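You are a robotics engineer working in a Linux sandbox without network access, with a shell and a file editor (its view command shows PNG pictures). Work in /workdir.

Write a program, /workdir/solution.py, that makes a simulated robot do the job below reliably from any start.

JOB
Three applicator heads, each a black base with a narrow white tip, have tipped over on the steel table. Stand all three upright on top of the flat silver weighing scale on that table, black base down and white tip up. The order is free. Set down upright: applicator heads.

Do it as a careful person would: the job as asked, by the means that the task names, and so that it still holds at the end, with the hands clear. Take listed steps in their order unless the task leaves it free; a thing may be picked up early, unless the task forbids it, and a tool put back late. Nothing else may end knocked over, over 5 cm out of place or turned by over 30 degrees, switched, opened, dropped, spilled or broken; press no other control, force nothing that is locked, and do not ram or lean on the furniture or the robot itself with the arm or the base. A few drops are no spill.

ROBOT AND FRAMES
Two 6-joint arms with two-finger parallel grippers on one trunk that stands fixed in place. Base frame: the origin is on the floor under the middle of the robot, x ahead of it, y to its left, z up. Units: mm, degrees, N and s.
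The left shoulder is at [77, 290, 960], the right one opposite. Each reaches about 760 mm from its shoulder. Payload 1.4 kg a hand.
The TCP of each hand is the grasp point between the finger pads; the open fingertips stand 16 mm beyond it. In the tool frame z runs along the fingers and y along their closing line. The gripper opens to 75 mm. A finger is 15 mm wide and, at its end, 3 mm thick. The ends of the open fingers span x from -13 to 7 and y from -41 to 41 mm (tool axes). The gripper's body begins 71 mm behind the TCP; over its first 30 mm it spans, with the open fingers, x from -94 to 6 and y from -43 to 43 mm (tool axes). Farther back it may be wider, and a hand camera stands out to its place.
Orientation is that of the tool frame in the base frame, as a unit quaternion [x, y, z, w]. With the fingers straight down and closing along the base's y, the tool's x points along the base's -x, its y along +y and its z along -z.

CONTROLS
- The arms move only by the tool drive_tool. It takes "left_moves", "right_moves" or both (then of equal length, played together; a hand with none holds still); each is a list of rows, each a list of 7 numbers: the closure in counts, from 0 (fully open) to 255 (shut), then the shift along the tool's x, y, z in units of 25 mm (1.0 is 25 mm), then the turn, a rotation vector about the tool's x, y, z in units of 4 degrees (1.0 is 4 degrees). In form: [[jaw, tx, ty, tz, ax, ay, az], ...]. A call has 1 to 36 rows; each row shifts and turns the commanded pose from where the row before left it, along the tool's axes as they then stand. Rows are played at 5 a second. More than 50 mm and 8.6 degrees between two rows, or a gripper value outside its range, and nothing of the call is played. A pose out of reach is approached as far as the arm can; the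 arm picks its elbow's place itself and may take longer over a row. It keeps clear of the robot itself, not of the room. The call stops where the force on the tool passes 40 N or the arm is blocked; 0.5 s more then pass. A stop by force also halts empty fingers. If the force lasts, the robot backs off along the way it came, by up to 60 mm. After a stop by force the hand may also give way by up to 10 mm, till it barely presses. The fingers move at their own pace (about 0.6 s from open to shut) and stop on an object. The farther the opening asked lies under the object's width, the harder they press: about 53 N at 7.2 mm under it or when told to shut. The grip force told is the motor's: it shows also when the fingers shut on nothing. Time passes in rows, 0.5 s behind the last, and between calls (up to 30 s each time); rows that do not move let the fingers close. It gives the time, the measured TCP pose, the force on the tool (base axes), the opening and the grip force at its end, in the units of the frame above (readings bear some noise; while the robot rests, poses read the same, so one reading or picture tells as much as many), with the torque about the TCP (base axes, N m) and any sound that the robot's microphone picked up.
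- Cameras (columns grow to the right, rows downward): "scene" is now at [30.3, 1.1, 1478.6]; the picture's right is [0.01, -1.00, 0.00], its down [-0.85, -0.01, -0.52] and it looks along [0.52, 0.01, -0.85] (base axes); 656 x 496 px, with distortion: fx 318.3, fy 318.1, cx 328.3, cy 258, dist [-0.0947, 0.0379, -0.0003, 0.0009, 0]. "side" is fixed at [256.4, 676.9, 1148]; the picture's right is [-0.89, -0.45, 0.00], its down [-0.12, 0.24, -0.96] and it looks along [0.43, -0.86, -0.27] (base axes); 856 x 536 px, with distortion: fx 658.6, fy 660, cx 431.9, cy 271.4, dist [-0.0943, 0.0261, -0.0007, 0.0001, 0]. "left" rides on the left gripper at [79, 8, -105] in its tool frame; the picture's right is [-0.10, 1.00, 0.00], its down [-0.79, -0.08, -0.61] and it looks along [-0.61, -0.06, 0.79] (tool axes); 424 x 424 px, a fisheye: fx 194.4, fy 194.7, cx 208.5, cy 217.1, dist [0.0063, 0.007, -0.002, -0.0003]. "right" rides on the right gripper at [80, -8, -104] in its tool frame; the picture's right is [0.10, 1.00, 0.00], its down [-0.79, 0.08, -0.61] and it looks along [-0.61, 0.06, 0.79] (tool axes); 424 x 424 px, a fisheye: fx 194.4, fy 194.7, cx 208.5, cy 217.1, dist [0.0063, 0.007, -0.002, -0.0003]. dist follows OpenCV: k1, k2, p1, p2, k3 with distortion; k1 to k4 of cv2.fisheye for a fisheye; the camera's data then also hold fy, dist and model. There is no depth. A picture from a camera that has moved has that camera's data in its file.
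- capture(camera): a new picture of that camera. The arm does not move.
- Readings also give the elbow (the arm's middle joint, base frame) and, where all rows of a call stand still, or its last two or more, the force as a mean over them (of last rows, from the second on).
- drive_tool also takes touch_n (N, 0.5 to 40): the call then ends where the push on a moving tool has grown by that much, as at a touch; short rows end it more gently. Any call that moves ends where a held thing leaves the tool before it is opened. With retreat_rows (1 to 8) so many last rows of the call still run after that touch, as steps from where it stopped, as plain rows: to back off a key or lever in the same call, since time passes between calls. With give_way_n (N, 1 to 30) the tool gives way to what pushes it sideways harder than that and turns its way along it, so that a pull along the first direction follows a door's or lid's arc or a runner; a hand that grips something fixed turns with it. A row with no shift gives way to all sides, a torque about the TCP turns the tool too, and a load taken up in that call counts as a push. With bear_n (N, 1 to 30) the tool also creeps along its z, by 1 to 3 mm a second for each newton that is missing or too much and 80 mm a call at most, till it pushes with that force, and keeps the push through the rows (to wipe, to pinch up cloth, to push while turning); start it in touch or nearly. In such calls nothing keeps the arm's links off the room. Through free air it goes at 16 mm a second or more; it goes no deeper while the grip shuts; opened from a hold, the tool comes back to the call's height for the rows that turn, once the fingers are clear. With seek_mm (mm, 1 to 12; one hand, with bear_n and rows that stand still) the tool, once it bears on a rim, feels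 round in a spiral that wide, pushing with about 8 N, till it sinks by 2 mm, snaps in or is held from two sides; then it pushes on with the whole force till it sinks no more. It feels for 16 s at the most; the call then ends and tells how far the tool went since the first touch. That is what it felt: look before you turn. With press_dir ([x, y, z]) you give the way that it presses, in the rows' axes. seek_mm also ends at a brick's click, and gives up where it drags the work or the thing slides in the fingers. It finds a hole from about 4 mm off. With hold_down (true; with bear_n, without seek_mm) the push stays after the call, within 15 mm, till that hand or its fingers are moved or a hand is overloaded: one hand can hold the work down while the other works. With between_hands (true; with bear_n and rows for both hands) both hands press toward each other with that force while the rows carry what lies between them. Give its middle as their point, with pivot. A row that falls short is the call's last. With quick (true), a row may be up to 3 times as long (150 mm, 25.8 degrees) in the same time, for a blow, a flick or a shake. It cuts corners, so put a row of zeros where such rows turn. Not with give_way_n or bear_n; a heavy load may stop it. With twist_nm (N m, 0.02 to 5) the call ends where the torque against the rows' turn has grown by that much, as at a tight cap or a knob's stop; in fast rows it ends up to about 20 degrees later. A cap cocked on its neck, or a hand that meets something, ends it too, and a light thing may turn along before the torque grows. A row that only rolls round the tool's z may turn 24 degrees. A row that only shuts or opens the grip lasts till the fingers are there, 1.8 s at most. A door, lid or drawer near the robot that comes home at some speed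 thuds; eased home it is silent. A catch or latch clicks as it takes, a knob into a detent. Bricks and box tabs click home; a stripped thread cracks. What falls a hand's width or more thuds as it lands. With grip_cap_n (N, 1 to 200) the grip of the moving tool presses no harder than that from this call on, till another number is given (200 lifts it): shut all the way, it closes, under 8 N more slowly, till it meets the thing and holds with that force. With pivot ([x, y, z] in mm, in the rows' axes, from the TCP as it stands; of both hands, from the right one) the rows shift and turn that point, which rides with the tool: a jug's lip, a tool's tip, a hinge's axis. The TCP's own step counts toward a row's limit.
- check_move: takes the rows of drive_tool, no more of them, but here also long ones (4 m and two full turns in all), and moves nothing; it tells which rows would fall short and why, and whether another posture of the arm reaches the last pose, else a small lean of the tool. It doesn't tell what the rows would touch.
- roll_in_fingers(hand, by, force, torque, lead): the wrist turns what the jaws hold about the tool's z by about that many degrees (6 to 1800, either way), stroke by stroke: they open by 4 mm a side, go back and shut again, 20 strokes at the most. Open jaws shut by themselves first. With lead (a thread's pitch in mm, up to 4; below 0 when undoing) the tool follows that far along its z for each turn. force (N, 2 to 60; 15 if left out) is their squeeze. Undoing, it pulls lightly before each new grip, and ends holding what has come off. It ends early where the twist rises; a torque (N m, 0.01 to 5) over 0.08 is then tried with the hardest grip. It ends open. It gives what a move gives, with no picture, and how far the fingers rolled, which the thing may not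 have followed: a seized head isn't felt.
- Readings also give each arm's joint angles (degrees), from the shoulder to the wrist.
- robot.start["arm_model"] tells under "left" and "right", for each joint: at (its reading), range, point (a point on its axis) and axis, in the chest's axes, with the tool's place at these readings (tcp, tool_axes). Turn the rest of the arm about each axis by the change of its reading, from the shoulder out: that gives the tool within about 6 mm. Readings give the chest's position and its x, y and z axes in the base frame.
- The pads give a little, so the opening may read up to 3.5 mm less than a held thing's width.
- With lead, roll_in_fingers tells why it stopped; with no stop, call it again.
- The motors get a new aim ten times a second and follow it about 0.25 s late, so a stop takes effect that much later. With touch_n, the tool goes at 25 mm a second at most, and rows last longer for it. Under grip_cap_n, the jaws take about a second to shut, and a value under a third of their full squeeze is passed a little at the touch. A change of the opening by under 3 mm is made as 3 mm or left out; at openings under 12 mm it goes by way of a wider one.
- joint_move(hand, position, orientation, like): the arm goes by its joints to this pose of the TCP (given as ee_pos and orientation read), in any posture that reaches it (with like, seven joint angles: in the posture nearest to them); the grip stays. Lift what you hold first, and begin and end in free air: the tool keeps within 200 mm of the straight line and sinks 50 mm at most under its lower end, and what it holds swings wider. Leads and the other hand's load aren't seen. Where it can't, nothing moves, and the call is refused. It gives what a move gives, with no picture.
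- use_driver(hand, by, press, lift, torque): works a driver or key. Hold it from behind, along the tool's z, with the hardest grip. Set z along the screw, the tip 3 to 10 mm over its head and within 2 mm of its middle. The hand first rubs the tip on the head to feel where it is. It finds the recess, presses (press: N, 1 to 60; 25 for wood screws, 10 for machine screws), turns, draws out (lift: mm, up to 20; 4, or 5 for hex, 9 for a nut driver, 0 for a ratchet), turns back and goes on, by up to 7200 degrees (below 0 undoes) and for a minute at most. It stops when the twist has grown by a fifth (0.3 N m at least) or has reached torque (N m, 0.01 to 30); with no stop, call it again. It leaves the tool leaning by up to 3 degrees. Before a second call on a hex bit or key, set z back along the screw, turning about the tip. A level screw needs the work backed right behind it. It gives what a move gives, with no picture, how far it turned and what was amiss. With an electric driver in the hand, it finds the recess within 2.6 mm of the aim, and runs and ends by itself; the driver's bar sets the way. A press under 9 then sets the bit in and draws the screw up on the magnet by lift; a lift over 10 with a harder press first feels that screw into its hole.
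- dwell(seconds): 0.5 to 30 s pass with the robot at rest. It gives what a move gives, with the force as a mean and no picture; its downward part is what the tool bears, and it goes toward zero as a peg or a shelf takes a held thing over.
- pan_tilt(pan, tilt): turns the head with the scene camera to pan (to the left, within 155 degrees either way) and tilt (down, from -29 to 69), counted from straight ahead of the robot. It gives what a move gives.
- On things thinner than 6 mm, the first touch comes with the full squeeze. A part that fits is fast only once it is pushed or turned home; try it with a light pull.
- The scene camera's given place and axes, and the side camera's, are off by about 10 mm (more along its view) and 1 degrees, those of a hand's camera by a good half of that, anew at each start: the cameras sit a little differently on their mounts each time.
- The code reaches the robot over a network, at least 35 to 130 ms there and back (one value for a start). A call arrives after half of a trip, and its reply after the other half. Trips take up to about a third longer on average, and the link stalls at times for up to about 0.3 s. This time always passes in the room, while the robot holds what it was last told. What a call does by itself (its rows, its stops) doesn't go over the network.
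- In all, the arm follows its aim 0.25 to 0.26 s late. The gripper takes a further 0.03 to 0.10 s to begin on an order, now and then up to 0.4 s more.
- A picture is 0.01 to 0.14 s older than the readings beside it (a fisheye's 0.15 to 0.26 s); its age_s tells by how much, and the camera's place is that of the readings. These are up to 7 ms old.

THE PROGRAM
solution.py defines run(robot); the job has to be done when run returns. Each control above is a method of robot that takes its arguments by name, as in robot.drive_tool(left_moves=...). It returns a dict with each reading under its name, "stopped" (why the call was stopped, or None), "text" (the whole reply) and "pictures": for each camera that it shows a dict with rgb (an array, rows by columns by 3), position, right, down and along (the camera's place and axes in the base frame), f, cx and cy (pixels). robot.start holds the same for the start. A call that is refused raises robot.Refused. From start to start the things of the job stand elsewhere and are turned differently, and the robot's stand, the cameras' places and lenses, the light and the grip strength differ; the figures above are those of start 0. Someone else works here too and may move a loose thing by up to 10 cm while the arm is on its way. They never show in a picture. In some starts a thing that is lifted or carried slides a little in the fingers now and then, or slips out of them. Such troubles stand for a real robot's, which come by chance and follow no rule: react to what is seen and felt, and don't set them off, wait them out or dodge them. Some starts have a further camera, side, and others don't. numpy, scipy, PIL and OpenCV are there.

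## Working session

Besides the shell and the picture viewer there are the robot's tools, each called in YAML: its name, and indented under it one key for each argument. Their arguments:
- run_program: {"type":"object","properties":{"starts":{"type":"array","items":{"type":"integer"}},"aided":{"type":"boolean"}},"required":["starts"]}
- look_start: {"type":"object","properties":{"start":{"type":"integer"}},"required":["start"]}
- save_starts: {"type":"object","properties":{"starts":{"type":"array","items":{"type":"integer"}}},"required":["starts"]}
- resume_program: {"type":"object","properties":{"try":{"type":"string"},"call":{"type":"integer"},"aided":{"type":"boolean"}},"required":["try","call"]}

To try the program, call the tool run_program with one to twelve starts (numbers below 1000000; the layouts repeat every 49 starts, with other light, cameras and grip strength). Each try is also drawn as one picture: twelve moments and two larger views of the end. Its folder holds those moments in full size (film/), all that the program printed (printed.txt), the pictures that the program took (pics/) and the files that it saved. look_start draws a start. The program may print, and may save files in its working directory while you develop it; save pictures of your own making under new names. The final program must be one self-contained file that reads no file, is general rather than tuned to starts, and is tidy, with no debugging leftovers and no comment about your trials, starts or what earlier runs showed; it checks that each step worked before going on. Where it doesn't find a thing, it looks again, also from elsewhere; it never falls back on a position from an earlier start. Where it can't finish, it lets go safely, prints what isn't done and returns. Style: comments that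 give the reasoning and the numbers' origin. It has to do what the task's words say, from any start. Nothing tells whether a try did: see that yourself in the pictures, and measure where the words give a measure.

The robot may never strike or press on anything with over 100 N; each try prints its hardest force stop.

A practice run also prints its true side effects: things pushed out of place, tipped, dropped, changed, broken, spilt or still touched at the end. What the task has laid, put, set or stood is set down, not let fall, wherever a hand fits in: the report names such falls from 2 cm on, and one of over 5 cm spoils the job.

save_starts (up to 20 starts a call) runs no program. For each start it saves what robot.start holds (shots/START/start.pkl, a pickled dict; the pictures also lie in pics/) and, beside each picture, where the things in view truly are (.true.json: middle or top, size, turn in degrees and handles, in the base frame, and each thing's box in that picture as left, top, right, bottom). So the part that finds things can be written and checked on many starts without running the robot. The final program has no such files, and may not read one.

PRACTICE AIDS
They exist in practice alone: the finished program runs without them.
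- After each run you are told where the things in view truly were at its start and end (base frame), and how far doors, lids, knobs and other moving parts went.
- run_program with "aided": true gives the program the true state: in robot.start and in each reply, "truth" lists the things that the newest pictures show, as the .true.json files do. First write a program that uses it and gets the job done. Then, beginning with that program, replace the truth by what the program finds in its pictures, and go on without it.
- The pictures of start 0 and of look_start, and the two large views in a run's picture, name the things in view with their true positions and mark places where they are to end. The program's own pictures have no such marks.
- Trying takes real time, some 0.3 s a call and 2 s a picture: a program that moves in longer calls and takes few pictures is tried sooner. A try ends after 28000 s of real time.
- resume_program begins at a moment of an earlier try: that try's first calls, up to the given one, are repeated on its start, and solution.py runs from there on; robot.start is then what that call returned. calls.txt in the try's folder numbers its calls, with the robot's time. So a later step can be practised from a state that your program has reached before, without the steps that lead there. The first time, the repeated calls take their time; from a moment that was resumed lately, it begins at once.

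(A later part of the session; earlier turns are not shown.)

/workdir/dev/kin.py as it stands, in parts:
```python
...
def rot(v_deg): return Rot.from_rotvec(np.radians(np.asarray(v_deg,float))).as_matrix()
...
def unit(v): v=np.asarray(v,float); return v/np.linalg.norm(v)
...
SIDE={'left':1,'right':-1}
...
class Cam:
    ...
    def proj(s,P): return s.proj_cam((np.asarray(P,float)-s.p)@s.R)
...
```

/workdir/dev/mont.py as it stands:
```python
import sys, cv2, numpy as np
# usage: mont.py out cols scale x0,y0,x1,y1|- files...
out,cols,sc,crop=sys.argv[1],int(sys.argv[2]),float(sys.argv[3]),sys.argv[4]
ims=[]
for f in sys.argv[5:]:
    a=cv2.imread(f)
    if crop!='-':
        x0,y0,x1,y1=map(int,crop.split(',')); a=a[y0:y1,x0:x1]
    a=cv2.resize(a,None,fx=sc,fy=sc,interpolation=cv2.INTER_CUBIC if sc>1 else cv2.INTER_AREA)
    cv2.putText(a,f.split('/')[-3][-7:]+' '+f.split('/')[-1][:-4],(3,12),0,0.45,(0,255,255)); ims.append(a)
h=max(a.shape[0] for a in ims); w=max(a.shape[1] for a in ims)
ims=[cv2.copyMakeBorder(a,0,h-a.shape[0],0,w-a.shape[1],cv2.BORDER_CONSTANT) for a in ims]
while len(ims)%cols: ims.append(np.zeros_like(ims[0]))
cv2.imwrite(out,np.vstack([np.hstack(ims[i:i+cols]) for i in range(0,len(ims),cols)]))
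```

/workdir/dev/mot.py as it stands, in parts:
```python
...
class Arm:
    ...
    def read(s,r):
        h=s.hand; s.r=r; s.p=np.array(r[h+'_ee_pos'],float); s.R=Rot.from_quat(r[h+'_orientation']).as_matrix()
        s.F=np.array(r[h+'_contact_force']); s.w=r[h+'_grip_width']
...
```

```bash
cd /workdir/dev; grep -v "^swing" ../runs/005_start0/printed.txt | sed 's/ \[\]$//' | awk '/^      q/{sub(/^ +q/,"");printf " %s\n",$0;next}{printf "\n%s",$0}' | grep -v '^$' | sed 's/  */ /g; s/\[ /[/g' | cut -c1-210 | head -66; P=../runs/005_start0/pics; python3 mont.py /tmp/m.png 5 1.25 70,20,370,280 $P/0[0-9][1-9]_right.png $P/0[1-9]0_right.png; ls $P | grep png | tr '\n' ' '
```

```text
over t=3.2 cmd [607.9 -142.2 881.1] err [-1. 2. 6.1] [0.4 -0.3 0.1] F [-0.6 -0.5 0.8] w 75.0 0.0 [16.9 72.2 13.8 70. 97.1 15.4] lag [0.13 -2.25 3.24 -1.37 -0.3 0.17]
down t=4.7 cmd [607.9 -142.2 836.1] err [-3.9 0.9 -9.5] [-0. 1.1 0.1] F [10.8 3.8 0.5] w 75.0 0.1 [16.9 65. 38.5 52.5 97.1 15.4] lag [0.12 0.49 0.96 -0.38 -0.27 0.13]
up t=6.2 cmd [607.9 -142.2 881.1] err [-0.1 1.7 4.4] [0.5 -0.5 -0. ] F [-7.9 -2.8 0. ] w 75.0 0.1 [16.9 72.2 13.8 70. 97.1 15.4] lag [0.09 -4.01 7.24 -3.86 -0.23 0.22]
over t=7.6 cmd [635.6 -132. 901.3] err [1.2 -0.3 -4.1] [0.2 0.6 -0.2] F [10.8 4. 0.2] w 75.0 0.0 [18.9 48.1 62.9 25.5 103.3 13.6] lag [-0.15 0.93 -1.05 0.67 -0.26 0.27]
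down t=9.0 cmd [635.6 -132. 856.3] err [1.4 0.3 9.3] [0.5 -0.5 -0. ] F [-5.2 -1.9 2.4] w 75.0 0.0 [18.9 50.6 68.9 17.1 103.3 13.6] lag [-0.1 -0.79 -0.42 0.57 -0.27 0.17]
up t=10.6 cmd [635.6 -132. 901.3] err [-1.8 -1. -14.3] [-0.2 1.4 -0.2] F [-0.5 -0.1 -4.2] w 75.0 0.0 [18.9 48.1 62.9 25.5 103.3 13.6] lag [-0.1 1.31 0.15 0. -0.15 0.28]
over t=12.4 cmd [625.5 -114.2 896.8] err [0.1 0.3 5. ] [-0.1 -0.7 -0.5] F [-1.1 1.1 0.3] w 75.0 0.0 [15.9 52. 54.4 35.2 77.9 -14.9] lag [0.17 -0.86 0.7 -0.55 0.63 0.32]
down t=13.8 cmd [625.5 -114.2 851.8] err [1. 0.7 9.2] [-0. -0.8 -0.6] F [0.9 1.5 1.3] w 75.0 0.1 [15.9 53.8 61.5 26.3 77.9 -14.9] lag [0.19 -1.02 0.12 0.03 0.66 0.43]
up t=15.4 cmd [625.5 -114.2 896.8] err [-2.3 -0.2 -10.9] [-0.5 0.8 -0.5] F [-1.7 0.1 -2.7] w 75.0 0.0 [15.9 52. 54.4 35.2 77.9 -14.9] lag [0.2 0.48 1.18 -0.82 0.7 0.42]
over t=17.8 cmd [621.4 -142. 896.3] err [0.4 -1. -4. ] [-0.3 0.4 0.2] F [10.4 3.1 0.6] w 75.0 0.0 [21.9 51.9 55.7 38.1 121.1 37.1] lag [-0.12 0.51 -0.18 -0.04 -0.12 -0.4 ]
down t=19.2 cmd [621.4 -142. 851.3] err [2.1 -1. 9.7] [0.3 -0.7 0.2] F [-4.6 -1.6 1.3] w 75.0 0.1 [21.9 53.8 62.4 29.4 121.1 37.1] lag [-0.2 -0.96 -0.12 0.12 -0.18 -0.37]
up t=20.8 cmd [621.4 -142. 896.3] err [-2.5 -2.4 -12.1] [-0.6 1.4 0.2] F [-6. -3.5 -2.4] w 75.0 0.1 [21.9 51.9 55.7 38.1 121.1 37.1] lag [-0.16 0.8 0.76 -0.3 -0.19 -0.42]
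over t=24.5 cmd [600.2 -114.4 894.7] err [1.4 0.4 4.2] [-0.5 -0.8 -0.3] F [2.7 1.6 -0.3] w 75.0 0.1 [14.1 71.3 13.8 73.5 61.6 -50.5] lag [0.22 -1.91 2.96 -1.83 0.79 0.31]
down t=25.9 cmd [600.2 -114.4 849.7] err [-2.5 -0.8 -8.4] [-0.8 0.9 -0.4] F [8. 1.6 -0.8] w 75.0 0.0 [14.1 63.8 39.1 55.7 61.6 -50.5] lag [0.19 0.54 0.54 -0.2 0.77 0.34]
up t=27.4 cmd [600.2 -114.4 894.7] err [0.6 -0.4 7.2] [-0.3 -1.1 -0.4] F [-7.3 -1.6 -0.9] w 75.0 0.0 [14.1 71.3 13.8 73.5 61.6 -50.5] lag [0.15 -5.34 9.22 -5.04 0.75 0.28]
over t=32.9 cmd [593.5 -129.3 884.6] err [-1. 0.6 1.3] [-0.5 -0.8 0.4] F [-1.3 0.6 1.9] w 55.0 0.1 [4.2 77.8 13.8 84.1 55.2 97.6] lag [0.19 -4.62 8.82 -4.75 0.56 -0.31]
jog t=34.1 cmd [596.5 -129.3 884.6] err [-2.6 0.7 2.8] [-0.5 -0.8 0.2] F [-6.3 -0.5 1.2] w 55.0 0.0 [4.2 77.9 13.8 84. 55.2 97.5] lag [0.2 -3.04 5.2 -2.87 0.51 -0.07]
jog t=34.9 cmd [599.5 -129.3 884.6] err [-5.5 0.3 3.1] [-0.5 -0.9 0. ] F [-4.6 0.5 0.6] w 55.0 0.1 [4.2 78. 13.8 84. 55.2 97.5] lag [0.19 -4.65 8.23 -4.54 0.53 0.16]
jog t=36.0 cmd [602.5 -129.3 884.6] err [-9.2 0. -0.8] [-0.5 -0.1 0. ] F [-0.4 0.2 1. ] w 55.0 0.1 [4.1 78. 13.8 83.9 55.2 97.5] lag [0.19 -2.41 4.39 -2.17 0.56 0.18]
jog t=36.9 cmd [605.5 -129.3 884.6] err [-10.7 0.2 2.1] [-0.4 -0.7 0.1] F [0.6 -0.1 -0.7] w 55.0 0.0 [4.1 78.1 13.8 83.9 55.2 97.5] lag [0.21 -1.82 2.47 -1.42 0.51 0.13]
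jog t=37.8 cmd [602.5 -129.3 884.6] err [-12.3 -0.2 -12.4] [-0.7 1.2 0.1] F [4.4 0.3 -2.3] w 55.0 0.1 [4.1 78. 13.8 83.9 55.2 97.5] lag [0.2 -2.79 7.72 -3.72 0.59 0.1 ]
jog t=38.6 cmd [599.5 -129.3 884.6] err [-10.6 -0.8 -5.9] [-0.4 0.3 0. ] F [13.2 0.8 -0.1] w 55.0 0.2 [4.2 78. 13.8 84. 55.2 97.5] lag [0.09 -6.98 14.92 -7.63 0.41 0.01]
jog t=39.5 cmd [596.5 -129.3 884.6] err [-11.8 -0.4 -11.2] [-0.6 1. 0. ] F [10.9 -0.5 -1.1] w 55.0 0.2 [4.2 77.9 13.8 84. 55.2 97.5] lag [0.17 -8.61 19.39 -9.84 0.53 0.15]
jog t=40.3 cmd [593.5 -129.3 884.6] err [-11.5 -1. -9.6] [-0.6 0.8 0. ] F [8. -0.6 -0.2] w 55.0 0.0 [4.2 77.8 13.8 84.1 55.2 97.6] lag [0.1 -10.45 22.82 -11.54 0.52 0.03]
jog t=41.1 cmd [593.5 -126.3 884.6] err [-11.3 -2. -10. ] [-0.4 0.3 -0.1] F [9.3 -0.7 -0.2] w 55.0 0.1 [4.5 77. 15.5 82.9 55.3 98. ] lag [-0.03 -10.56 23.13 -12.24 0.41 0.06]
jog t=42.0 cmd [593.5 -123.3 884.6] err [-11.5 -3. -10.1] [-0.4 0.4 -0.4] F [7.9 -0.7 -1.1] w 55.0 0.0 [4.9 76.7 16.1 82.4 55.3 98.3] lag [-0.12 -10.74 23.49 -12.47 0.41 0.32]
jog t=42.8 cmd [593.5 -126.3 884.6] err [-11.2 -1.4 -10.3] [-0.5 0.4 -0.6] F [5.9 -0.4 -0.7] w 55.0 0.0 [4.5 77. 15.5 82.9 55.3 98. ] lag [0.07 -11.17 24.37 -13.18 0.52 0.76]
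jog t=43.6 cmd [593.5 -129.3 884.6] err [-11.7 0.1 -10.6] [-0.6 0.8 -0.5] F [-2. 0.6 -1.1] w 55.0 0.0 [4.2 77.8 13.8 84.1 55.2 97.6] lag [0.23 -11.45 25.01 -13.19 0.57 0.81]
down t=45.0 cmd [599.8 -128.9 851. ] err [-10.6 -0. 2.2] [-0.4 -0.3 -0.5] F [5.2 0.4 0.6] w 55.0 0.0 [4.2 81.6 13.8 80.3 55.2 97.6] lag [0.18 -12.79 25.05 -12.98 0.44 0.76]
down t=46.4 cmd [610.4 -128.9 835.7] err [-10. -0.1 3.6] [-0.5 -0.7 -0.4] F [-9.7 -0.2 1.8] w 55.0 0.0 [4.1 83.4 13.8 78.5 55.2 97.5] lag [0.18 -7.94 14.89 -8.07 0.56 0.71]
down t=47.9 cmd [609.9 -128.7 820.4] err [-8.7 -0.3 4.7] [-0.5 -0.7 -0.4] F [4.9 0.2 0.9] w 55.0 0.1 [4.1 85.1 13.8 76.9 55.2 97.5] lag [0.16 -8.65 16.19 -8.65 0.55 0.68]
touch t=48.9 cmd [608.5 -128.6 817.4] err [-7.9 0.2 4.6] [0.6 -0.7 -0.5] F [8.3 -0.2 1.4] w 55.0 0.1 [4.2 85.4 13.8 76.5 55.2 97.5] lag [-0. -9.43 18.36 -10.11 -0.45 0.69]
 C1 [601. -123.2 806.1]
touch t=49.7 cmd [607.7 -129.1 814.4] err [-7.1 1.4 7.9] [1.1 -0.9 -0.6] F [12.7 -0.4 0.8] w 55.0 0.1 [4.1 85.7 13.8 76.2 55.2 97.5] lag [0.02 -10.21 19.5 -10.75 -0.94 0.83]
 C1 [601.1 -122.3 806.4]
touch t=50.5 cmd [606.9 -130.3 811.4] err [-6.5 1.5 10.2] [1.4 -1.1 -0.6] F [4.5 -0.6 3.7] w 55.0 0.0 [4. 86.1 13.8 76. 55.2 97.3] lag [-0.05 -10.99 20.79 -11.45 -1.28 0.85]
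 C1 [600.9 -123.3 805.8]
touch t=51.3 cmd [606.4 -130.3 808.4] err [-6.2 2.2 13.4] [1.7 -1.3 -0.6] F [7.4 0.5 2.9] w 55.0 0.0 [4. 86.4 13.8 75.7 55.2 97.3] lag [-0.03 -11.73 21.76 -11.91 -1.6 0.87]
 C1 [600.8 -122.5 806. ]
touch t=52.2 cmd [606. -131.1 805.4] err [-5.8 2.6 15.9] [2. -1.3 -0.7] F [2.2 0.4 3.6] w 55.0 0.0 [3.9 86.7 13.8 75.4 55.2 97.2] lag [-0.04 -12.28 22.47 -12.22 -1.84 1.01]
 C1 [600.8 -122.9 805.5]
ease t=53.3 cmd [606. -131.1 813.4] err [-5.9 2.5 8.5] [2. -1.3 -0.7] F [1.6 0.1 0.4] w 55.0 0.0 [3.9 85.8 13.8 76.3 55.2 97.2] lag [-0.05 -11.5 22.53 -13.06 -1.84 1. ]
shut t=56.9 cmd [606. -131.1 813.4] err [-9.4 1.2 7.8] [1.3 -0.5 -0.4] F [3.7 -0.6 2.4] w 30.4 11.3 
[([597.0, -133.0, 807.0], 5.0, 99), ([630.0, 188.0, 807.0], 0.0, 99), ([700.0, -132.0, 807.0], 0.0, 99)]
lift t=59.1 cmd [606. -131.1 893.4] err [-11.7 -0.6 -2.6] [0.5 -0.4 -0.4] F [-7.5 -0.4 1.8] w 30.4 11.8 [3.9 77.2 13.8 84.9 55.2 97.2] lag [-0.06 -2.28 4.8 -3.17 -0.43 0.46]
[([594.0, -135.0, 877.0], 5.0, 98), ([630.0, 188.0, 807.0], 0.0, 99), ([700.0, -132.0, 807.0], 0.0, 99)]
turn t=64.3 cmd [550.7 -2.5 906.6] err [-11.4 -0.1 -13.4] [-0.2 0.7 -0.4] F [7. 4.8 -1.7] w 30.4 10.9 [35.2 35.1 91.9 -2.3 106.8 11.3] lag [0.84 -0.36 3.34 -2.02 0.86 0.98]
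[([548.0, -1.0, 893.0], 106.0, 12), ([630.0, 188.0, 807.0], 0.0, 99), ([700.0, -132.0, 807.0], 0.0, 99)]
down t=66.0 cmd [550.7 -2.5 861.6] err [-9.5 1.6 1.5] [0.6 -0.4 -0.4] F [0.6 -0.1 1.1] w 30.4 11.4 [35.2 39.7 95.6 -10.5 106.8 11.3] lag [0.87 -1.54 2.73 -1.57 0.91 1.03]
[([550.0, 1.0, 865.0], 105.0, 11), ([630.0, 188.0, 807.0], 0.0, 99), ([700.0, -132.0, 807.0], 0.0, 99)]
down t=67.4 cmd [560.2 -4.1 843.1] err [-13.8 -0.8 -4.5] [-0.3 0.2 -0.6] F [-5.1 -2.7 1.3] w 30.4 11.9 [34.4 43.1 94.3 -12.9 106.2 10.8] lag [1.06 -1.44 3.62 -1.63 1.44 0.91]
touch t=68.3 cmd [560.2 -4.1 840.1] err [-12.4 -0.2 -2.1] [0.1 -0.2 -0.7] F [-1.9 -0.8 1.7] w 30.4 11.1 [34.4 43.5 94.4 -13.4 106.2 10.8] lag [1.02 -1.54 3.55 -1.95 1.43 1. ]
 C2 [557.2 -1.9 823.5]
touch t=69.1 cmd [560.2 -4.1 837.1] err [-12.3 0.3 -1.9] [0.1 -0.2 -0.7] F [-1.6 -1.1 1.3] w 30.4 11.4 [34.4 43.9 94.5 -13.9 106.2 10.8] lag [1.06 -1.48 3.41 -1.85 1.47 1.03]
 C2 [557.3 -1.4 820.7]
touch t=69.9 cmd [560.2 -4.1 834.1] err [-12.3 0.5 -2.2] [0.1 -0.2 -0.7] F [-2.2 -1.2 2.6] w 30.4 11.9 [34.4 44.2 94.7 -14.4 106.2 10.8] lag [1.08 -1.41 3.37 -1.89 1.49 1.04]
 C2 [557.3 -1.2 817.4]
touch t=70.8 cmd [560.2 -4.1 831.1] err [-10.9 0.3 -1.1] [0.2 -0.3 -0.6] F [-1.9 0. 2.2] w 30.4 12.3 [34.4 44.6 94.8 -14.9 106.2 10.8] lag [0.95 -1.39 3.21 -1.96 1.31 0.94]
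 C2 [558.7 -1.4 815.5]
touch t=71.6 cmd [560.2 -4.1 828.1] err [-10.8 0.6 -1.3] [0.1 -0.4 -0.7] F [-2.1 -0.7 2. ] w 30.4 11.4 [34.4 45. 94.9 -15.3 106.2 10.8] lag [1.01 -1.29 3.07 -1.88 1.46 0.93]
 C2 [558.8 -1.1 812.3]
[([557.0, -1.0, 829.0], 105.0, 11), ([630.0, 188.0, 807.0], 0.0, 99), ([700.0, -132.0, 807.0], 0.0, 99)]
ease t=72.7 cmd [560.2 -4.1 836.1] err [-12. -0.2 -9.6] [-0.1 -0.1 -0.7] F [0.6 1.1 -1.5] w 30.4 11.5 [34.4 44. 94.6 -14. 106.2 10.8] lag [1. -0.44 3.48 -2.79 1.42 0.91]
open t=74.4 cmd [560.2 -4.1 836.1] err [-11.7 -0.2 -9.3] [-0.3 -0.1 -0.5] F [1.8 1.7 -1.7] w 50.4 0.1 
[([554.0, -9.0, 822.0], 102.0, 0), ([630.0, 188.0, 807.0], 0.0, 99), ([700.0, -132.0, 807.0], 0.0, 99)]
back t=76.4 cmd [527.8 -12.8 877.9] err [-8.8 0.1 -9. ] [-0.3 -0.1 0. ] F [5.3 4.1 -2. ] w 50.4 0.1 
000_left.png 000_right.png 000_scene.png 000_side.png 003_right.png 008_right.png 013_right.png 018_right.png 023_right.png 027_right.png 043_right.png 045_right.png 047_right.png 054_right.png 055_side.png 059_right.png 061_right.png 064_right.png 066_right.png 074_right.png 075_side.png 078_right.png 081_right.png 083_right.png 086_scene.png [ WARN:0@0.156] global loadsave.cpp:275 findDecoder imread_('../runs/005_start0/pics/0[1-9]0_right.png'): can't open/read file: check file path/integrity
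Traceback (most recent call last):
  File "/workdir/dev/mont.py", line 8, in <module>
    x0,y0,x1,y1=map(int,crop.split(',')); a=a[y0:y1,x0:x1]
                                            ~^^^^^^^^^^^^^
TypeError: 'NoneType' object is not subscriptable
```

View /tmp/m.png

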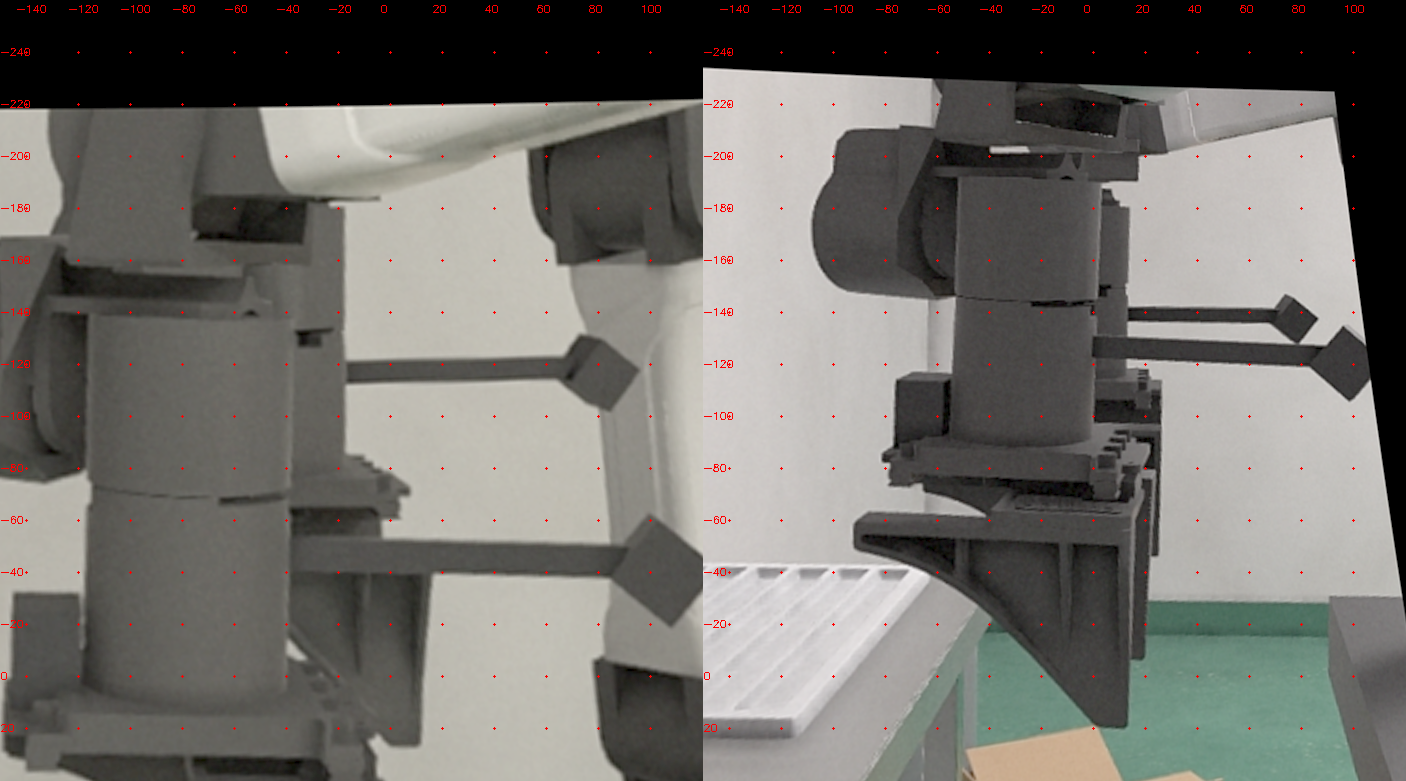

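```bash
cd /workdir/dev; P=../runs/005_start0/pics; python3 mont.py /tmp/m.png 5 1.15 70,20,370,280 $(ls $P/*_right.png | grep -v -e 000_ -e 043 -e 045 -e 066 -e 061)
```

```text
(no output)
```

View /tmp/m.png

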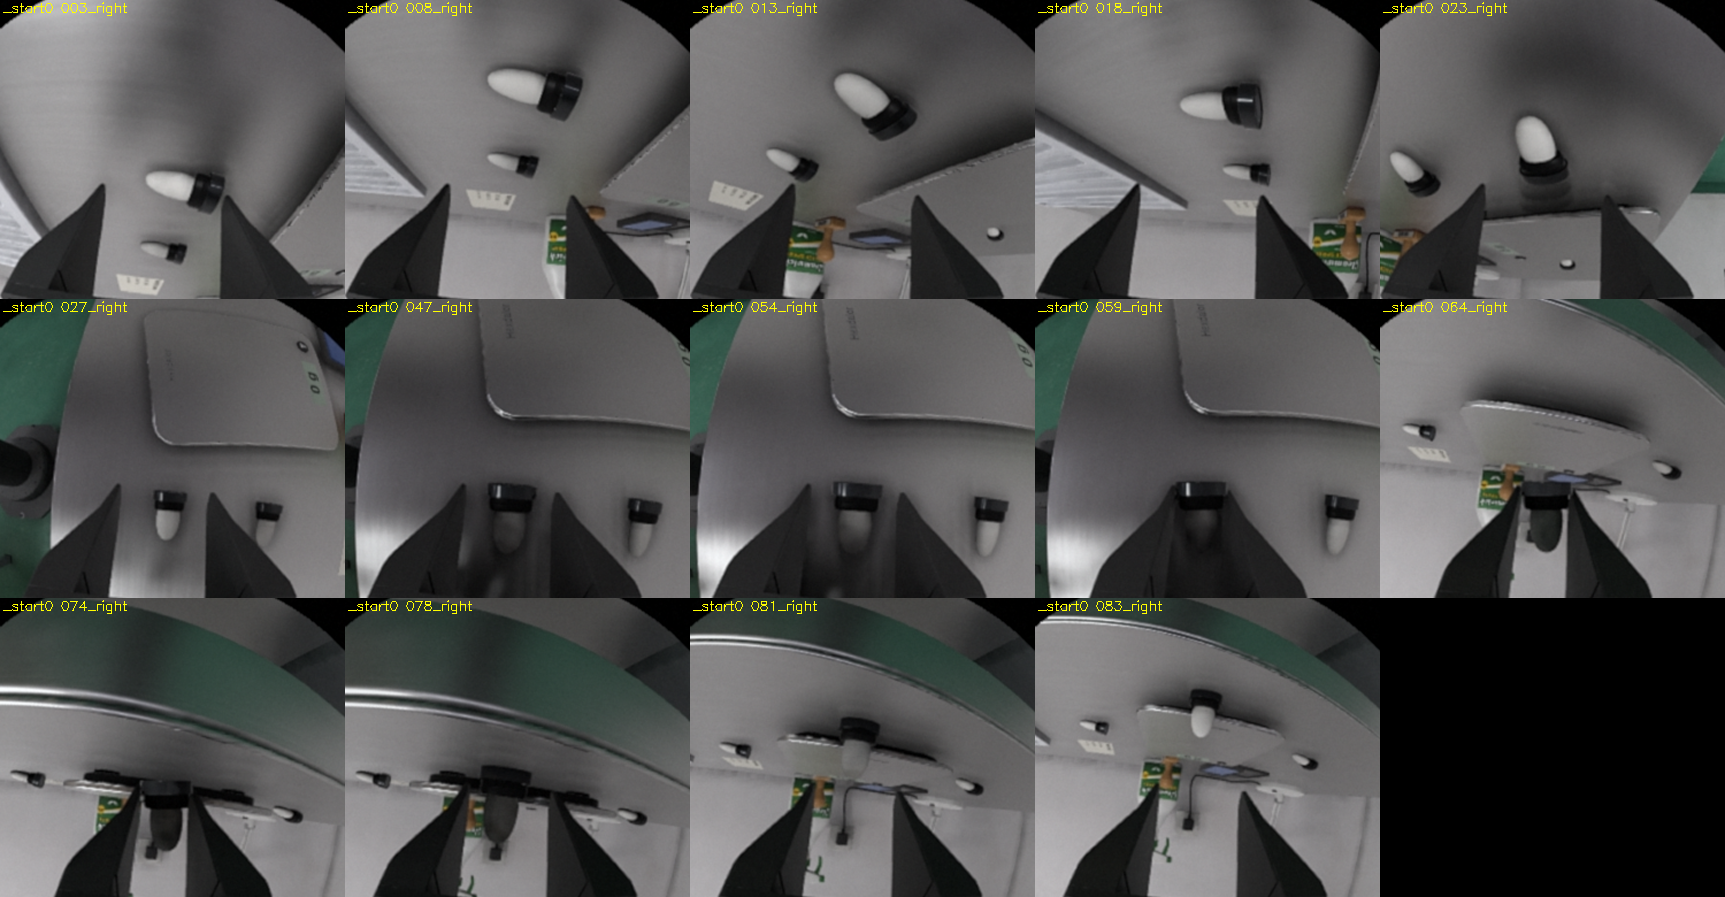

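```bash
cd /workdir/dev; cat > /tmp/b.py <<'E'
import sys; sys.path.insert(0,'/workdir/dev')
from kin import *
import pickle
S=pickle.load(open('/workdir/runs/005_start0/snaps.pkl','rb')); print(len(S))
out=[]
for i in (1,2,3,4,5,9,17,19):
    s=S[i]; c=Cam(s['pic']); H=[t for t in s['truth'] if t['name']=='applicator head']; 
    t=min(H,key=lambda t:t['centre'][0]); uv=c.proj(t['centre'])
    a=cv2.getRectSubPix(c.rgb[...,::-1].copy(),(100,100),tuple(map(float,uv)))
    out.append((255*(cv2.resize(a,None,fx=4,fy=4,interpolation=cv2.INTER_CUBIC)/255.)**0.7).astype(np.uint8))
cv2.imwrite('/tmp/m.png',np.vstack([np.hstack(out[:4]),np.hstack(out[4:])]))
E
python3 /tmp/b.py
```

```text
21
```

View /tmp/m.png

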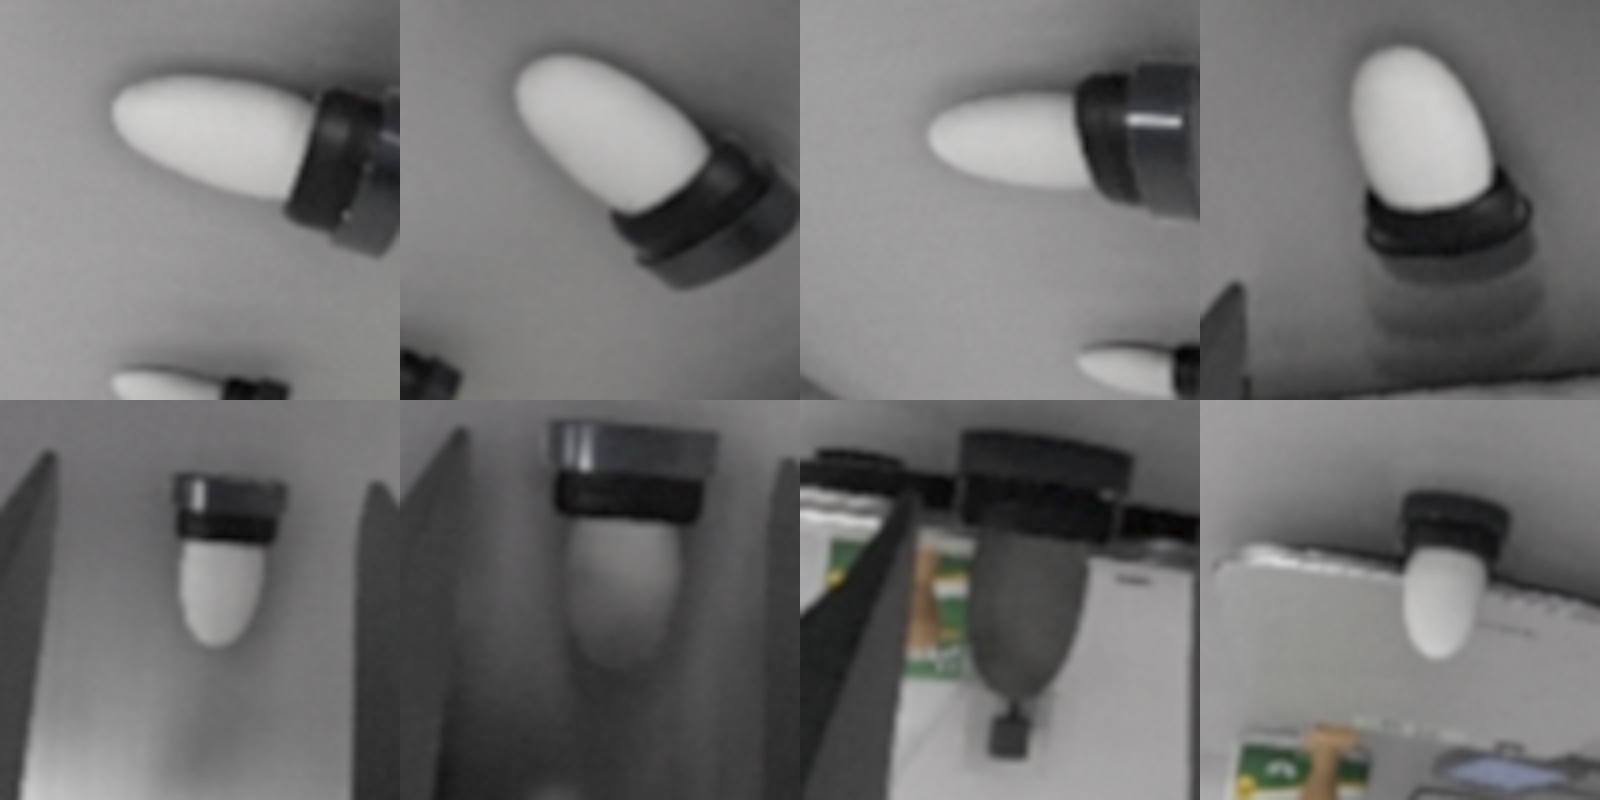

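```bash
cd /workdir/dev; cat > /tmp/b.py <<'E'
import sys; sys.path.insert(0,'/workdir/dev')
from kin import *
import pickle
out=[]
for i,h in ((0,'left'),(3,'right'),(6,'left'),(12,'right')):
    s=pickle.load(open(f'/workdir/shots/{i}/start.pkl','rb')); c=Cam(s['pictures'][h])
    p=np.array(s[h+'_ee_pos']); R=Rot.from_quat(s[h+'_orientation']).as_matrix()
    k=4.5; Y,Z=np.meshgrid(np.arange(-85,85,1/k),np.arange(30,-80,-1/k))
    P=p+np.stack([np.zeros_like(Y)+7,Y,Z],-1)@R.T
    uv=c.proj(P).astype(np.float32); im=cv2.remap(c.rgb[...,::-1],uv[...,0],uv[...,1],cv2.INTER_CUBIC)
    im=(255*(im/255.)**0.6).astype(np.uint8)
    for x in range(-80,85,10): cv2.putText(im,str(x),(int((x+85)*k)-10,12),0,0.35,(0,0,255))
    for z in range(-70,30,10): cv2.putText(im,str(z),(0,int((30-z)*k)+3),0,0.35,(0,0,255))
    for x in range(-80,85,10):
        for z in range(-70,30,10): cv2.circle(im,(int((x+85)*k),int((30-z)*k)),1,(0,0,255),-1)
    out.append(im)
cv2.imwrite('/tmp/m.png',np.vstack([np.hstack(out[:2]),np.hstack(out[2:])]))
E
python3 /tmp/b.py
```

```text
(no output)
```

View /tmp/m.png

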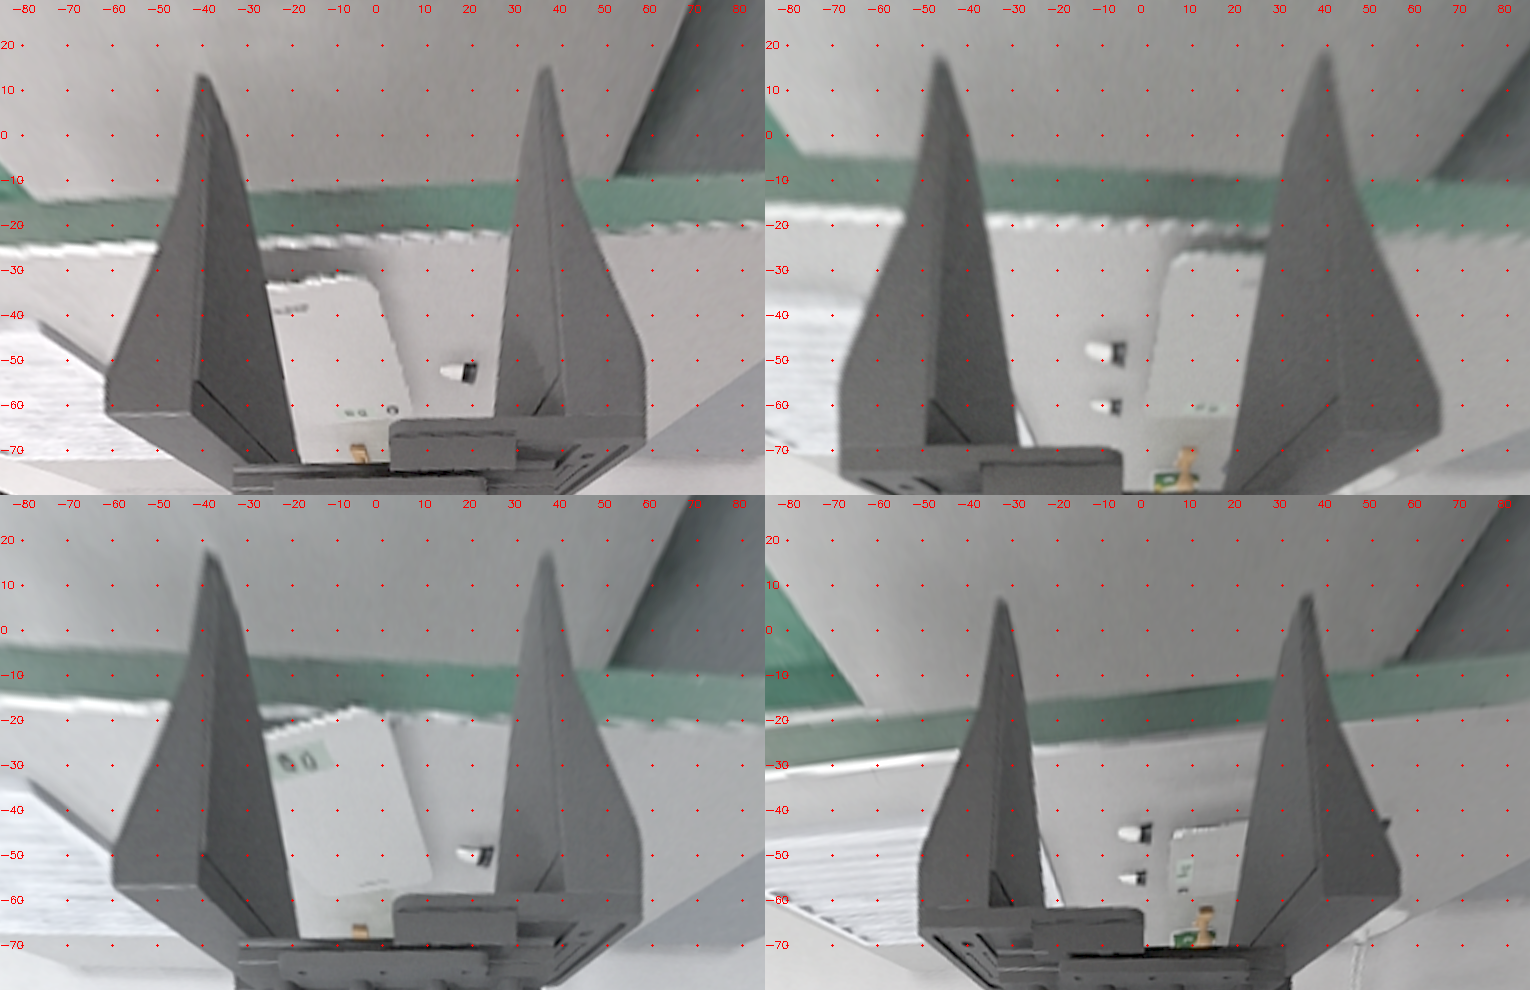

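```bash
cd /workdir/dev; cat > vis0.py <<'E'
from kin import *
from scipy.ndimage import map_coordinates
from scipy.optimize import least_squares
import copy
def prep(cam,sig=0.7):
    cam.g=cv2.GaussianBlur(cam.rgb.astype(np.float32).mean(2),(0,0),sig); return cam
def sample(img,uv):
    return map_coordinates(img,[uv[...,1],uv[...,0]],order=1,mode='nearest')
def find_edges(cam,uv,n,pol,reach):
    """offset along n of best edge; pol +1: brighter along n, -1 darker, 0 either"""
    s=np.arange(-reach-1,reach+1.01,0.25); v=sample(cam.g,uv[:,None]+s[None,:,None]*n[:,None])
    d=v[:,8:]-v[:,:-8]; m=(v[:,8:]+v[:,:-8])/2; s=s[4:-4]
    d=np.where(pol[:,None]==0,np.abs(d),d*pol[:,None])
    k=np.argmax(d*np.exp(-0.5*(s/reach)**2),1); i=np.arange(len(k))
    # centroid of peak
    win=np.abs(s[None]-s[k][:,None])<=1.3; pk=(d*win).max(1); w=np.maximum(d-0.6*pk[:,None],0)*win+1e-9*win
    off=(w*s).sum(1)/w.sum(1)
    return off, np.maximum(pk,0)/(m[i,k]+25)
def polyline(cam,pts,step):
    P=[];T=[]
    for a,b in zip(pts,pts[1:]):
        n=max(1,int(np.linalg.norm(cam.proj(a)-cam.proj(b))/step)); f=(np.arange(n)+.5)/n
        P.append(a+f[:,None]*(b-a)); T.append(np.tile(unit(b-a),(n,1)))
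    return np.vstack(P),np.vstack(T)
def moved(cam,x):
    c=copy.copy(cam); c.p=cam.p+x[:3]; c.R=rot(x[3:6])@cam.R; return c
def in_tool(pic,p,R):
    c=prep(Cam(pic)); c.p=(c.p-p)@R; c.R=R.T@c.R; return c
E
cat > fitfinger.py <<'E'
from vis0 import *
import pickle
np.set_printoptions(precision=2,suppress=True,linewidth=200)
ZO=np.array([-56,-48,-40,-30,-20,-10,0,8,14.]); ZI=np.array([13,5,-5,-15,-25,-33.])
sh0=np.r_[[21,21,18,14,10,6.8,4.5,3,1.7],16,-5,[-7,-14,-22,-31,-40,-50]]
def outline(sh,side,w=75):
    o=[(7,y,z) for y,z in zip(sh[:9],ZO)]+[(7,.9,sh[9]),(6.5,0,sh[9]),(sh[10],0,sh[9])]+[(x,0,z) for x,z in zip(sh[11:],ZI)]
    o=np.array(o,float); o[:,1]=side*(o[:,1]+w/2); return o
def pts(sh):
    P=[];T=[];S=[]
    for side in (1,-1):
        o=outline(sh,side)
        for j,(a,b) in enumerate(zip(o,o[1:])):
            n=1 if j in(9,) else 2 if j==8 else 4; f=(np.arange(n)+.5)/n
            P.append(a+f[:,None]*(b-a)); T.append(np.tile(unit(b-a),(n,1))); S+= [side]*n
    return np.vstack(P),np.vstack(T),np.array(S)
def normals(c,P,T,S):
    uv=c.proj(P); t=c.proj(P+0.1*T)-uv; t/=np.linalg.norm(t,axis=1)[:,None]
    return uv,np.c_[-t[:,1],t[:,0]]*S[:,None]
cams=[]
for i in range(50):
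    s=pickle.load(open(f'/workdir/shots/{i}/start.pkl','rb'))
    for h in SIDE: cams.append(in_tool(s['pictures'][h],np.array(s[h+'_ee_pos']),Rot.from_quat(s[h+'_orientation']).as_matrix()))
sh=sh0.copy(); X=np.zeros((100,6)); SIG=np.array([5,5,5,.5,.5,.5])
P,T,S=pts(sh)
for i,c in enumerate(cams):
    uv,n=normals(c,P,T,S); g=np.arange(-12,12.1,1.5); D=np.stack(np.meshgrid(g,g,g),-1).reshape(-1,3)
    U=c.proj(P[None]-D[:,None]); a=sample(c.g,U+2*n); b=sample(c.g,U-2*n)
    sc=np.clip((a-b)/(a+b+50),-.15,.15).mean(1); X[i,:3]=D[np.argmax(sc)]
for it,reach in enumerate([4,3,3,2.5,2,2,2]):
    P,T,S=pts(sh); H=np.zeros((len(sh),)*2); G=np.zeros(len(sh)); rms=[]
    for i,c0 in enumerate(cams):
        c=moved(c0,X[i]); uv,n=normals(c,P,T,S); off,st=find_edges(c,uv,n,np.ones(len(P)),reach)
        w=np.clip(st/0.25,0,1)/np.sqrt(1+(off/(reach/3))**2)/0.6
        Jx=np.stack([((moved(c0,X[i]+.01*e).proj(P)-uv)*n).sum(1)/.01 for e in np.eye(6)],1)*w[:,None]
        Js=np.stack([((c.proj(pts(sh+.01*e)[0])-uv)*n).sum(1)/.01 for e in np.eye(len(sh))],1)*w[:,None]
        A=Jx.T@Jx+np.diag(SIG**-2.); b=Jx.T@(off*w)-X[i]/SIG**2; Ai=np.linalg.inv(A); B=Jx.T@Js
        H+=Js.T@Js-B.T@Ai@B; G+=Js.T@(off*w)-B.T@Ai@b; c0.tmp=(Ai,b,B); rms.append(np.sqrt((off**2*w**2).sum()/(w**2).sum()))
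    ds=np.linalg.solve(H+0.05*np.eye(len(sh)),G)*(it>0); sh+=ds
    for i,c0 in enumerate(cams): Ai,b,B=c0.tmp; X[i]+=Ai@(b-B@ds)
    print(it,np.mean(rms),np.max(rms),sh)
print('left',X[::2].mean(0),X[::2].std(0)); print('right',X[1::2].mean(0),X[1::2].std(0)); print(np.abs(X).max(0)); print(X[:2])
tp=np.array([c.p for c in cams]); print('given',tp[::2].mean(0),tp[::2].std(0),'true',(tp+X[:,:3])[::2].std(0))
pickle.dump((sh,X),open('finger.pkl','wb'))
E
python3 fitfinger.py
```

```text
0 0.8435278057234047 1.3478900761771602 [ 21.   21.   18.   14.   10.    6.8   4.5   3.    1.7  16.   -5.   -7.  -14.  -22.  -31.  -40.  -50. ]
1 0.5297609365197039 0.6488251035325624 [ 23.04  22.31  19.05  14.91  10.76   6.89   5.12   3.66   2.74  16.17  -4.87  -7.72 -15.05 -22.   -28.3  -34.26 -38.06]
2 0.2899086715991697 0.3560072703861651 [ 23.16  22.32  18.98  14.87  10.72   6.83   5.13   3.68   2.73  16.19  -4.77  -7.74 -15.08 -22.07 -28.47 -34.91 -39.56]
3 0.25055809034124316 0.32372764671698084 [ 23.2   22.3   18.97  14.85  10.69   6.82   5.13   3.68   2.72  16.16  -4.72  -7.67 -15.02 -22.02 -28.43 -35.   -40.  ]
4 0.22953235101174294 0.2964479586216914 [ 23.2   22.29  18.97  14.85  10.68   6.81   5.12   3.68   2.71  16.11  -4.68  -7.6  -14.95 -21.96 -28.36 -34.97 -40.09]
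5 0.2281034115871388 0.2944291156819173 [ 23.2   22.29  18.96  14.84  10.67   6.81   5.13   3.68   2.7   16.06  -4.64  -7.53 -14.89 -21.91 -28.3  -34.92 -40.09]
6 0.22730035093100395 0.293298839646042 [ 23.21  22.29  18.96  14.84  10.66   6.81   5.13   3.68   2.7   16.03  -4.62  -7.49 -14.84 -21.87 -28.26 -34.88 -40.07]
left [-0.56  0.52  0.15  0.04  0.14  0.22] [4.98 4.53 5.49 0.33 0.28 0.23]
right [-0.75 -0.34  2.05 -0.33  0.16 -0.38] [5.73 3.87 6.9  0.32 0.33 0.21]
[14.3  12.   17.04  1.    0.8   0.9 ]
[[  0.83   1.84  -0.51  -0.54  -0.02   0.55]
 [-10.3   -3.84   1.34   0.12  -0.38  -0.28]]
given [  79.24    7.73 -104.37] [0.65 0.51 0.46] true [4.73 4.54 5.4 ]
```

```bash
cd /workdir/dev; cat >> vis0.py <<'E'
def rings(spec,e=2.0,n=40):
    t=np.arange(n)*2*np.pi/n; cx,cy=np.sign(np.cos(t))*np.abs(np.cos(t))**(2/e),np.sign(np.sin(t))*np.abs(np.sin(t))**(2/e)
    return np.vstack([np.c_[w*cx,d*cy,np.full(n,a)] for a,w,d in spec])
def lying(xy,heading,z=800):
    R=rot([0,0,heading+90])@rot([99,0,0]); 
    return np.array([xy[0],xy[1],z+6.8])-R@[0,0,22],R
E
cat > fithead.py <<'E'
from vis0 import *
import pickle
np.set_printoptions(precision=2,suppress=True,linewidth=200)
AW=[17,21,26,31,36,40,42.5,43.7]
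sh0=np.r_[15.5,9, 9,15,8.7, 13.7,7.8, 17,13,7.3, [10.5,11,10.7,9.7,8,5.7,3.4,1.2],[6,6.2,6,5.5,4.6,3.3,2,.7],2.0,2.0]
def parts(s):
    return [rings([(0,s[0],s[1]),(s[2],s[3],s[4])],s[26]),rings([(s[2],s[5],s[6]),(s[7],s[8],s[9])],s[26]),rings([(a if i else s[7],s[10+i],s[18+i]) for i,a in enumerate(AW)],s[27])]
def contour(c,o,R,PT,step=1.5):
    U=[c.proj(o+p@R.T) for p in PT]; Hs=[cv2.convexHull(u.astype(np.float32),returnPoints=False)[:,0] for u in U]
    tipside=((c.p-o)@R)[2]>17; out=[]
    for k,(u,h) in enumerate(zip(U,Hs)):
        h2=np.roll(h,-1); L=np.linalg.norm(u[h2]-u[h],axis=1); cum=np.r_[0,np.cumsum(L)]
        s=np.arange(step/2,cum[-1],step); j=np.searchsorted(cum,s)-1; f=(s-cum[j])/L[j]
        t=(u[h2]-u[h])[j]/L[j][:,None]; n=np.c_[t[:,1],-t[:,0]]; uv=u[h][j]+f[:,None]*(u[h2]-u[h])[j]
        ins=[np.array([cv2.pointPolygonTest(U[m][Hs[m]].astype(np.float32),(float(a),float(b)),False)>0 for a,b in uv+0.8*n]) if m!=k else np.zeros(len(s),bool) for m in range(3)]
        if k<2: keep=~ins[1-k]&~(ins[2]&tipside); pol=np.ones(len(s))
        else: inb=ins[0]|ins[1]; keep=~inb|tipside; pol=-1.*inb
        off=sum(len(p) for p in PT[:k]); out.append((h[j][keep]+off,h2[j][keep]+off,f[keep],n[keep],pol[keep]))
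    return [np.concatenate(x) for x in zip(*out)]
S=pickle.load(open('/workdir/runs/005_start0/snaps.pkl','rb')); _,XF=pickle.load(open('finger.pkl','rb'))
V=[]
for i,k in ((0,0),(1,0),(2,0),(3,0),(4,0),(5,0),(6,0),(8,1),(1,1),(2,1),(4,1),(19,0)):
    s=S[i]; c=moved(in_tool(s['pic'],s['p'],s['R']),XF[1]); c.p=s['p']+s['R']@c.p; c.R=s['R']@c.R
    o,R=lying((600+100*k,-132),-90) if i<19 else (np.array([554,-9,800.]),rot([0,0,102]))
    V.append([c,o,R])
sh=sh0.copy(); X=np.zeros((len(V),6)); SIG=np.array([8,8,8,3,3,3.])
def world(v,x,P): return v[1]+v[2]@[0,0,15]+x[:3]+(P-[0,0,15])@(rot(x[3:])@v[2]).T
for i,v in enumerate(V):
    c=v[0]; a,b,f,n,pol=contour(c,v[1],v[2],parts(sh)); M=np.vstack(parts(sh)); P=M[a]+f[:,None]*(M[b]-M[a])
    g=np.arange(-14,14.1,1); D=np.stack(np.meshgrid(g,g,g[8:-8:3]),-1).reshape(-1,3)
    U=c.proj(world(v,np.zeros(6),P)[None]+D[:,None]); p,q=sample(c.g,U+1.5*n),sample(c.g,U-1.5*n); d=(p-q)/(p+q+50)
    X[i,:3]=D[np.argmax(np.clip(np.where(pol==0,abs(d),d*pol),-.15,.15).mean(1))]
PR=np.full(len(sh),1.5); PR[0]=.1; PR[1]=.15; PR[26:]=.3
for it,reach in enumerate([4,4,3,3,2.5,2,2,2,2,2]):
    H=np.diag(PR**-2); G=(sh0-sh)/PR**2; rms=[]
    for i,v in enumerate(V):
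        c=v[0]; o=world(v,X[i],np.zeros(3)); a,b,f,n,pol=contour(c,o,rot(X[i,3:])@v[2],parts(sh))
        def U(x,s): M=np.vstack(parts(s)); return c.proj(world(v,x,M[a]+f[:,None]*(M[b]-M[a])))
        uv=U(X[i],sh); off,st=find_edges(c,uv,n,pol,reach); w=np.clip(st/0.2,0,1)/np.sqrt(1+(off/(reach/3))**2)/0.6
        Jx=np.stack([((U(X[i]+.01*e,sh)-uv)*n).sum(1)/.01 for e in np.eye(6)],1)*w[:,None]
        Js=np.stack([((U(X[i],sh+.01*e)-uv)*n).sum(1)/.01 for e in np.eye(len(sh))],1)*w[:,None]
        A=Jx.T@Jx+np.diag(SIG**-2.); bb=Jx.T@(off*w)-X[i]/SIG**2; Ai=np.linalg.inv(A); B=Jx.T@Js
        H+=Js.T@Js-B.T@Ai@B; G+=Js.T@(off*w)-B.T@Ai@bb; c.tmp=(Ai,bb,B,uv); rms.append(np.sqrt((off**2*w**2).sum()/(w**2).sum()))
    ds=np.linalg.solve(H,G)*(it>0); sh+=ds
    for i,v in enumerate(V): Ai,bb,B,_=v[0].tmp; X[i]+=Ai@(bb-B@ds)
print(np.array(rms)); print(sh[:10],sh[10:18],sh[18:26],sh[26:],sep='\n'); print(X)
out=[]
for v in V:
    c=v[0]; uv=c.tmp[3]; m=np.round(uv.mean(0)); a=cv2.resize(cv2.getRectSubPix(c.rgb[...,::-1].copy(),(101,101),tuple(m)),None,fx=3,fy=3,interpolation=cv2.INTER_CUBIC)
    for u in uv: cv2.circle(a,tuple(np.round((u-m+50)*3+1).astype(int).tolist()),0,(0,0,255),-1)
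    out.append(a)
cv2.imwrite('/tmp/m.png',np.vstack([np.hstack(out[:6]),np.hstack(out[6:])]))
E
python3 fithead.py
```

```text
[0.22 0.22 0.2  0.24 0.28 0.2  0.23 0.43 0.32 0.24 0.2  0.27]
[15.29  8.82  7.86 14.84  9.22 13.73  8.44 16.18 12.91  7.06]
[ 9.19 10.4  10.25  9.7   8.6   6.76  4.67  2.53]
[5.25 5.23 5.56 4.96 4.12 3.04 1.89 1.11]
[2.13 1.93]
[[ 2.69  0.03  1.68  0.77  1.23 -0.45]
 [ 2.3   3.91  0.32  0.99  1.03  0.11]
 [ 2.29  2.68  1.85  1.17  0.04 -1.02]
 [ 2.08  3.75  0.47  0.42  1.79  0.5 ]
 [ 1.32  2.82  1.93  0.55  1.76 -1.82]
 [ 1.12  1.62  2.73 -0.52  0.87 -1.8 ]
 [ 1.2   0.58  3.24 -0.04  3.23 -1.25]
 [ 2.33 -2.94  2.6  -0.55  1.45  0.61]
 [ 5.71  4.29 -1.21 -1.02  3.27  1.09]
 [ 5.52  3.59 -0.14 -0.31  1.65  0.47]
 [ 2.81  2.31  0.48 -0.77  0.07 -1.69]
 [ 3.71  9.25  1.76  3.06  3.86  0.19]]
```

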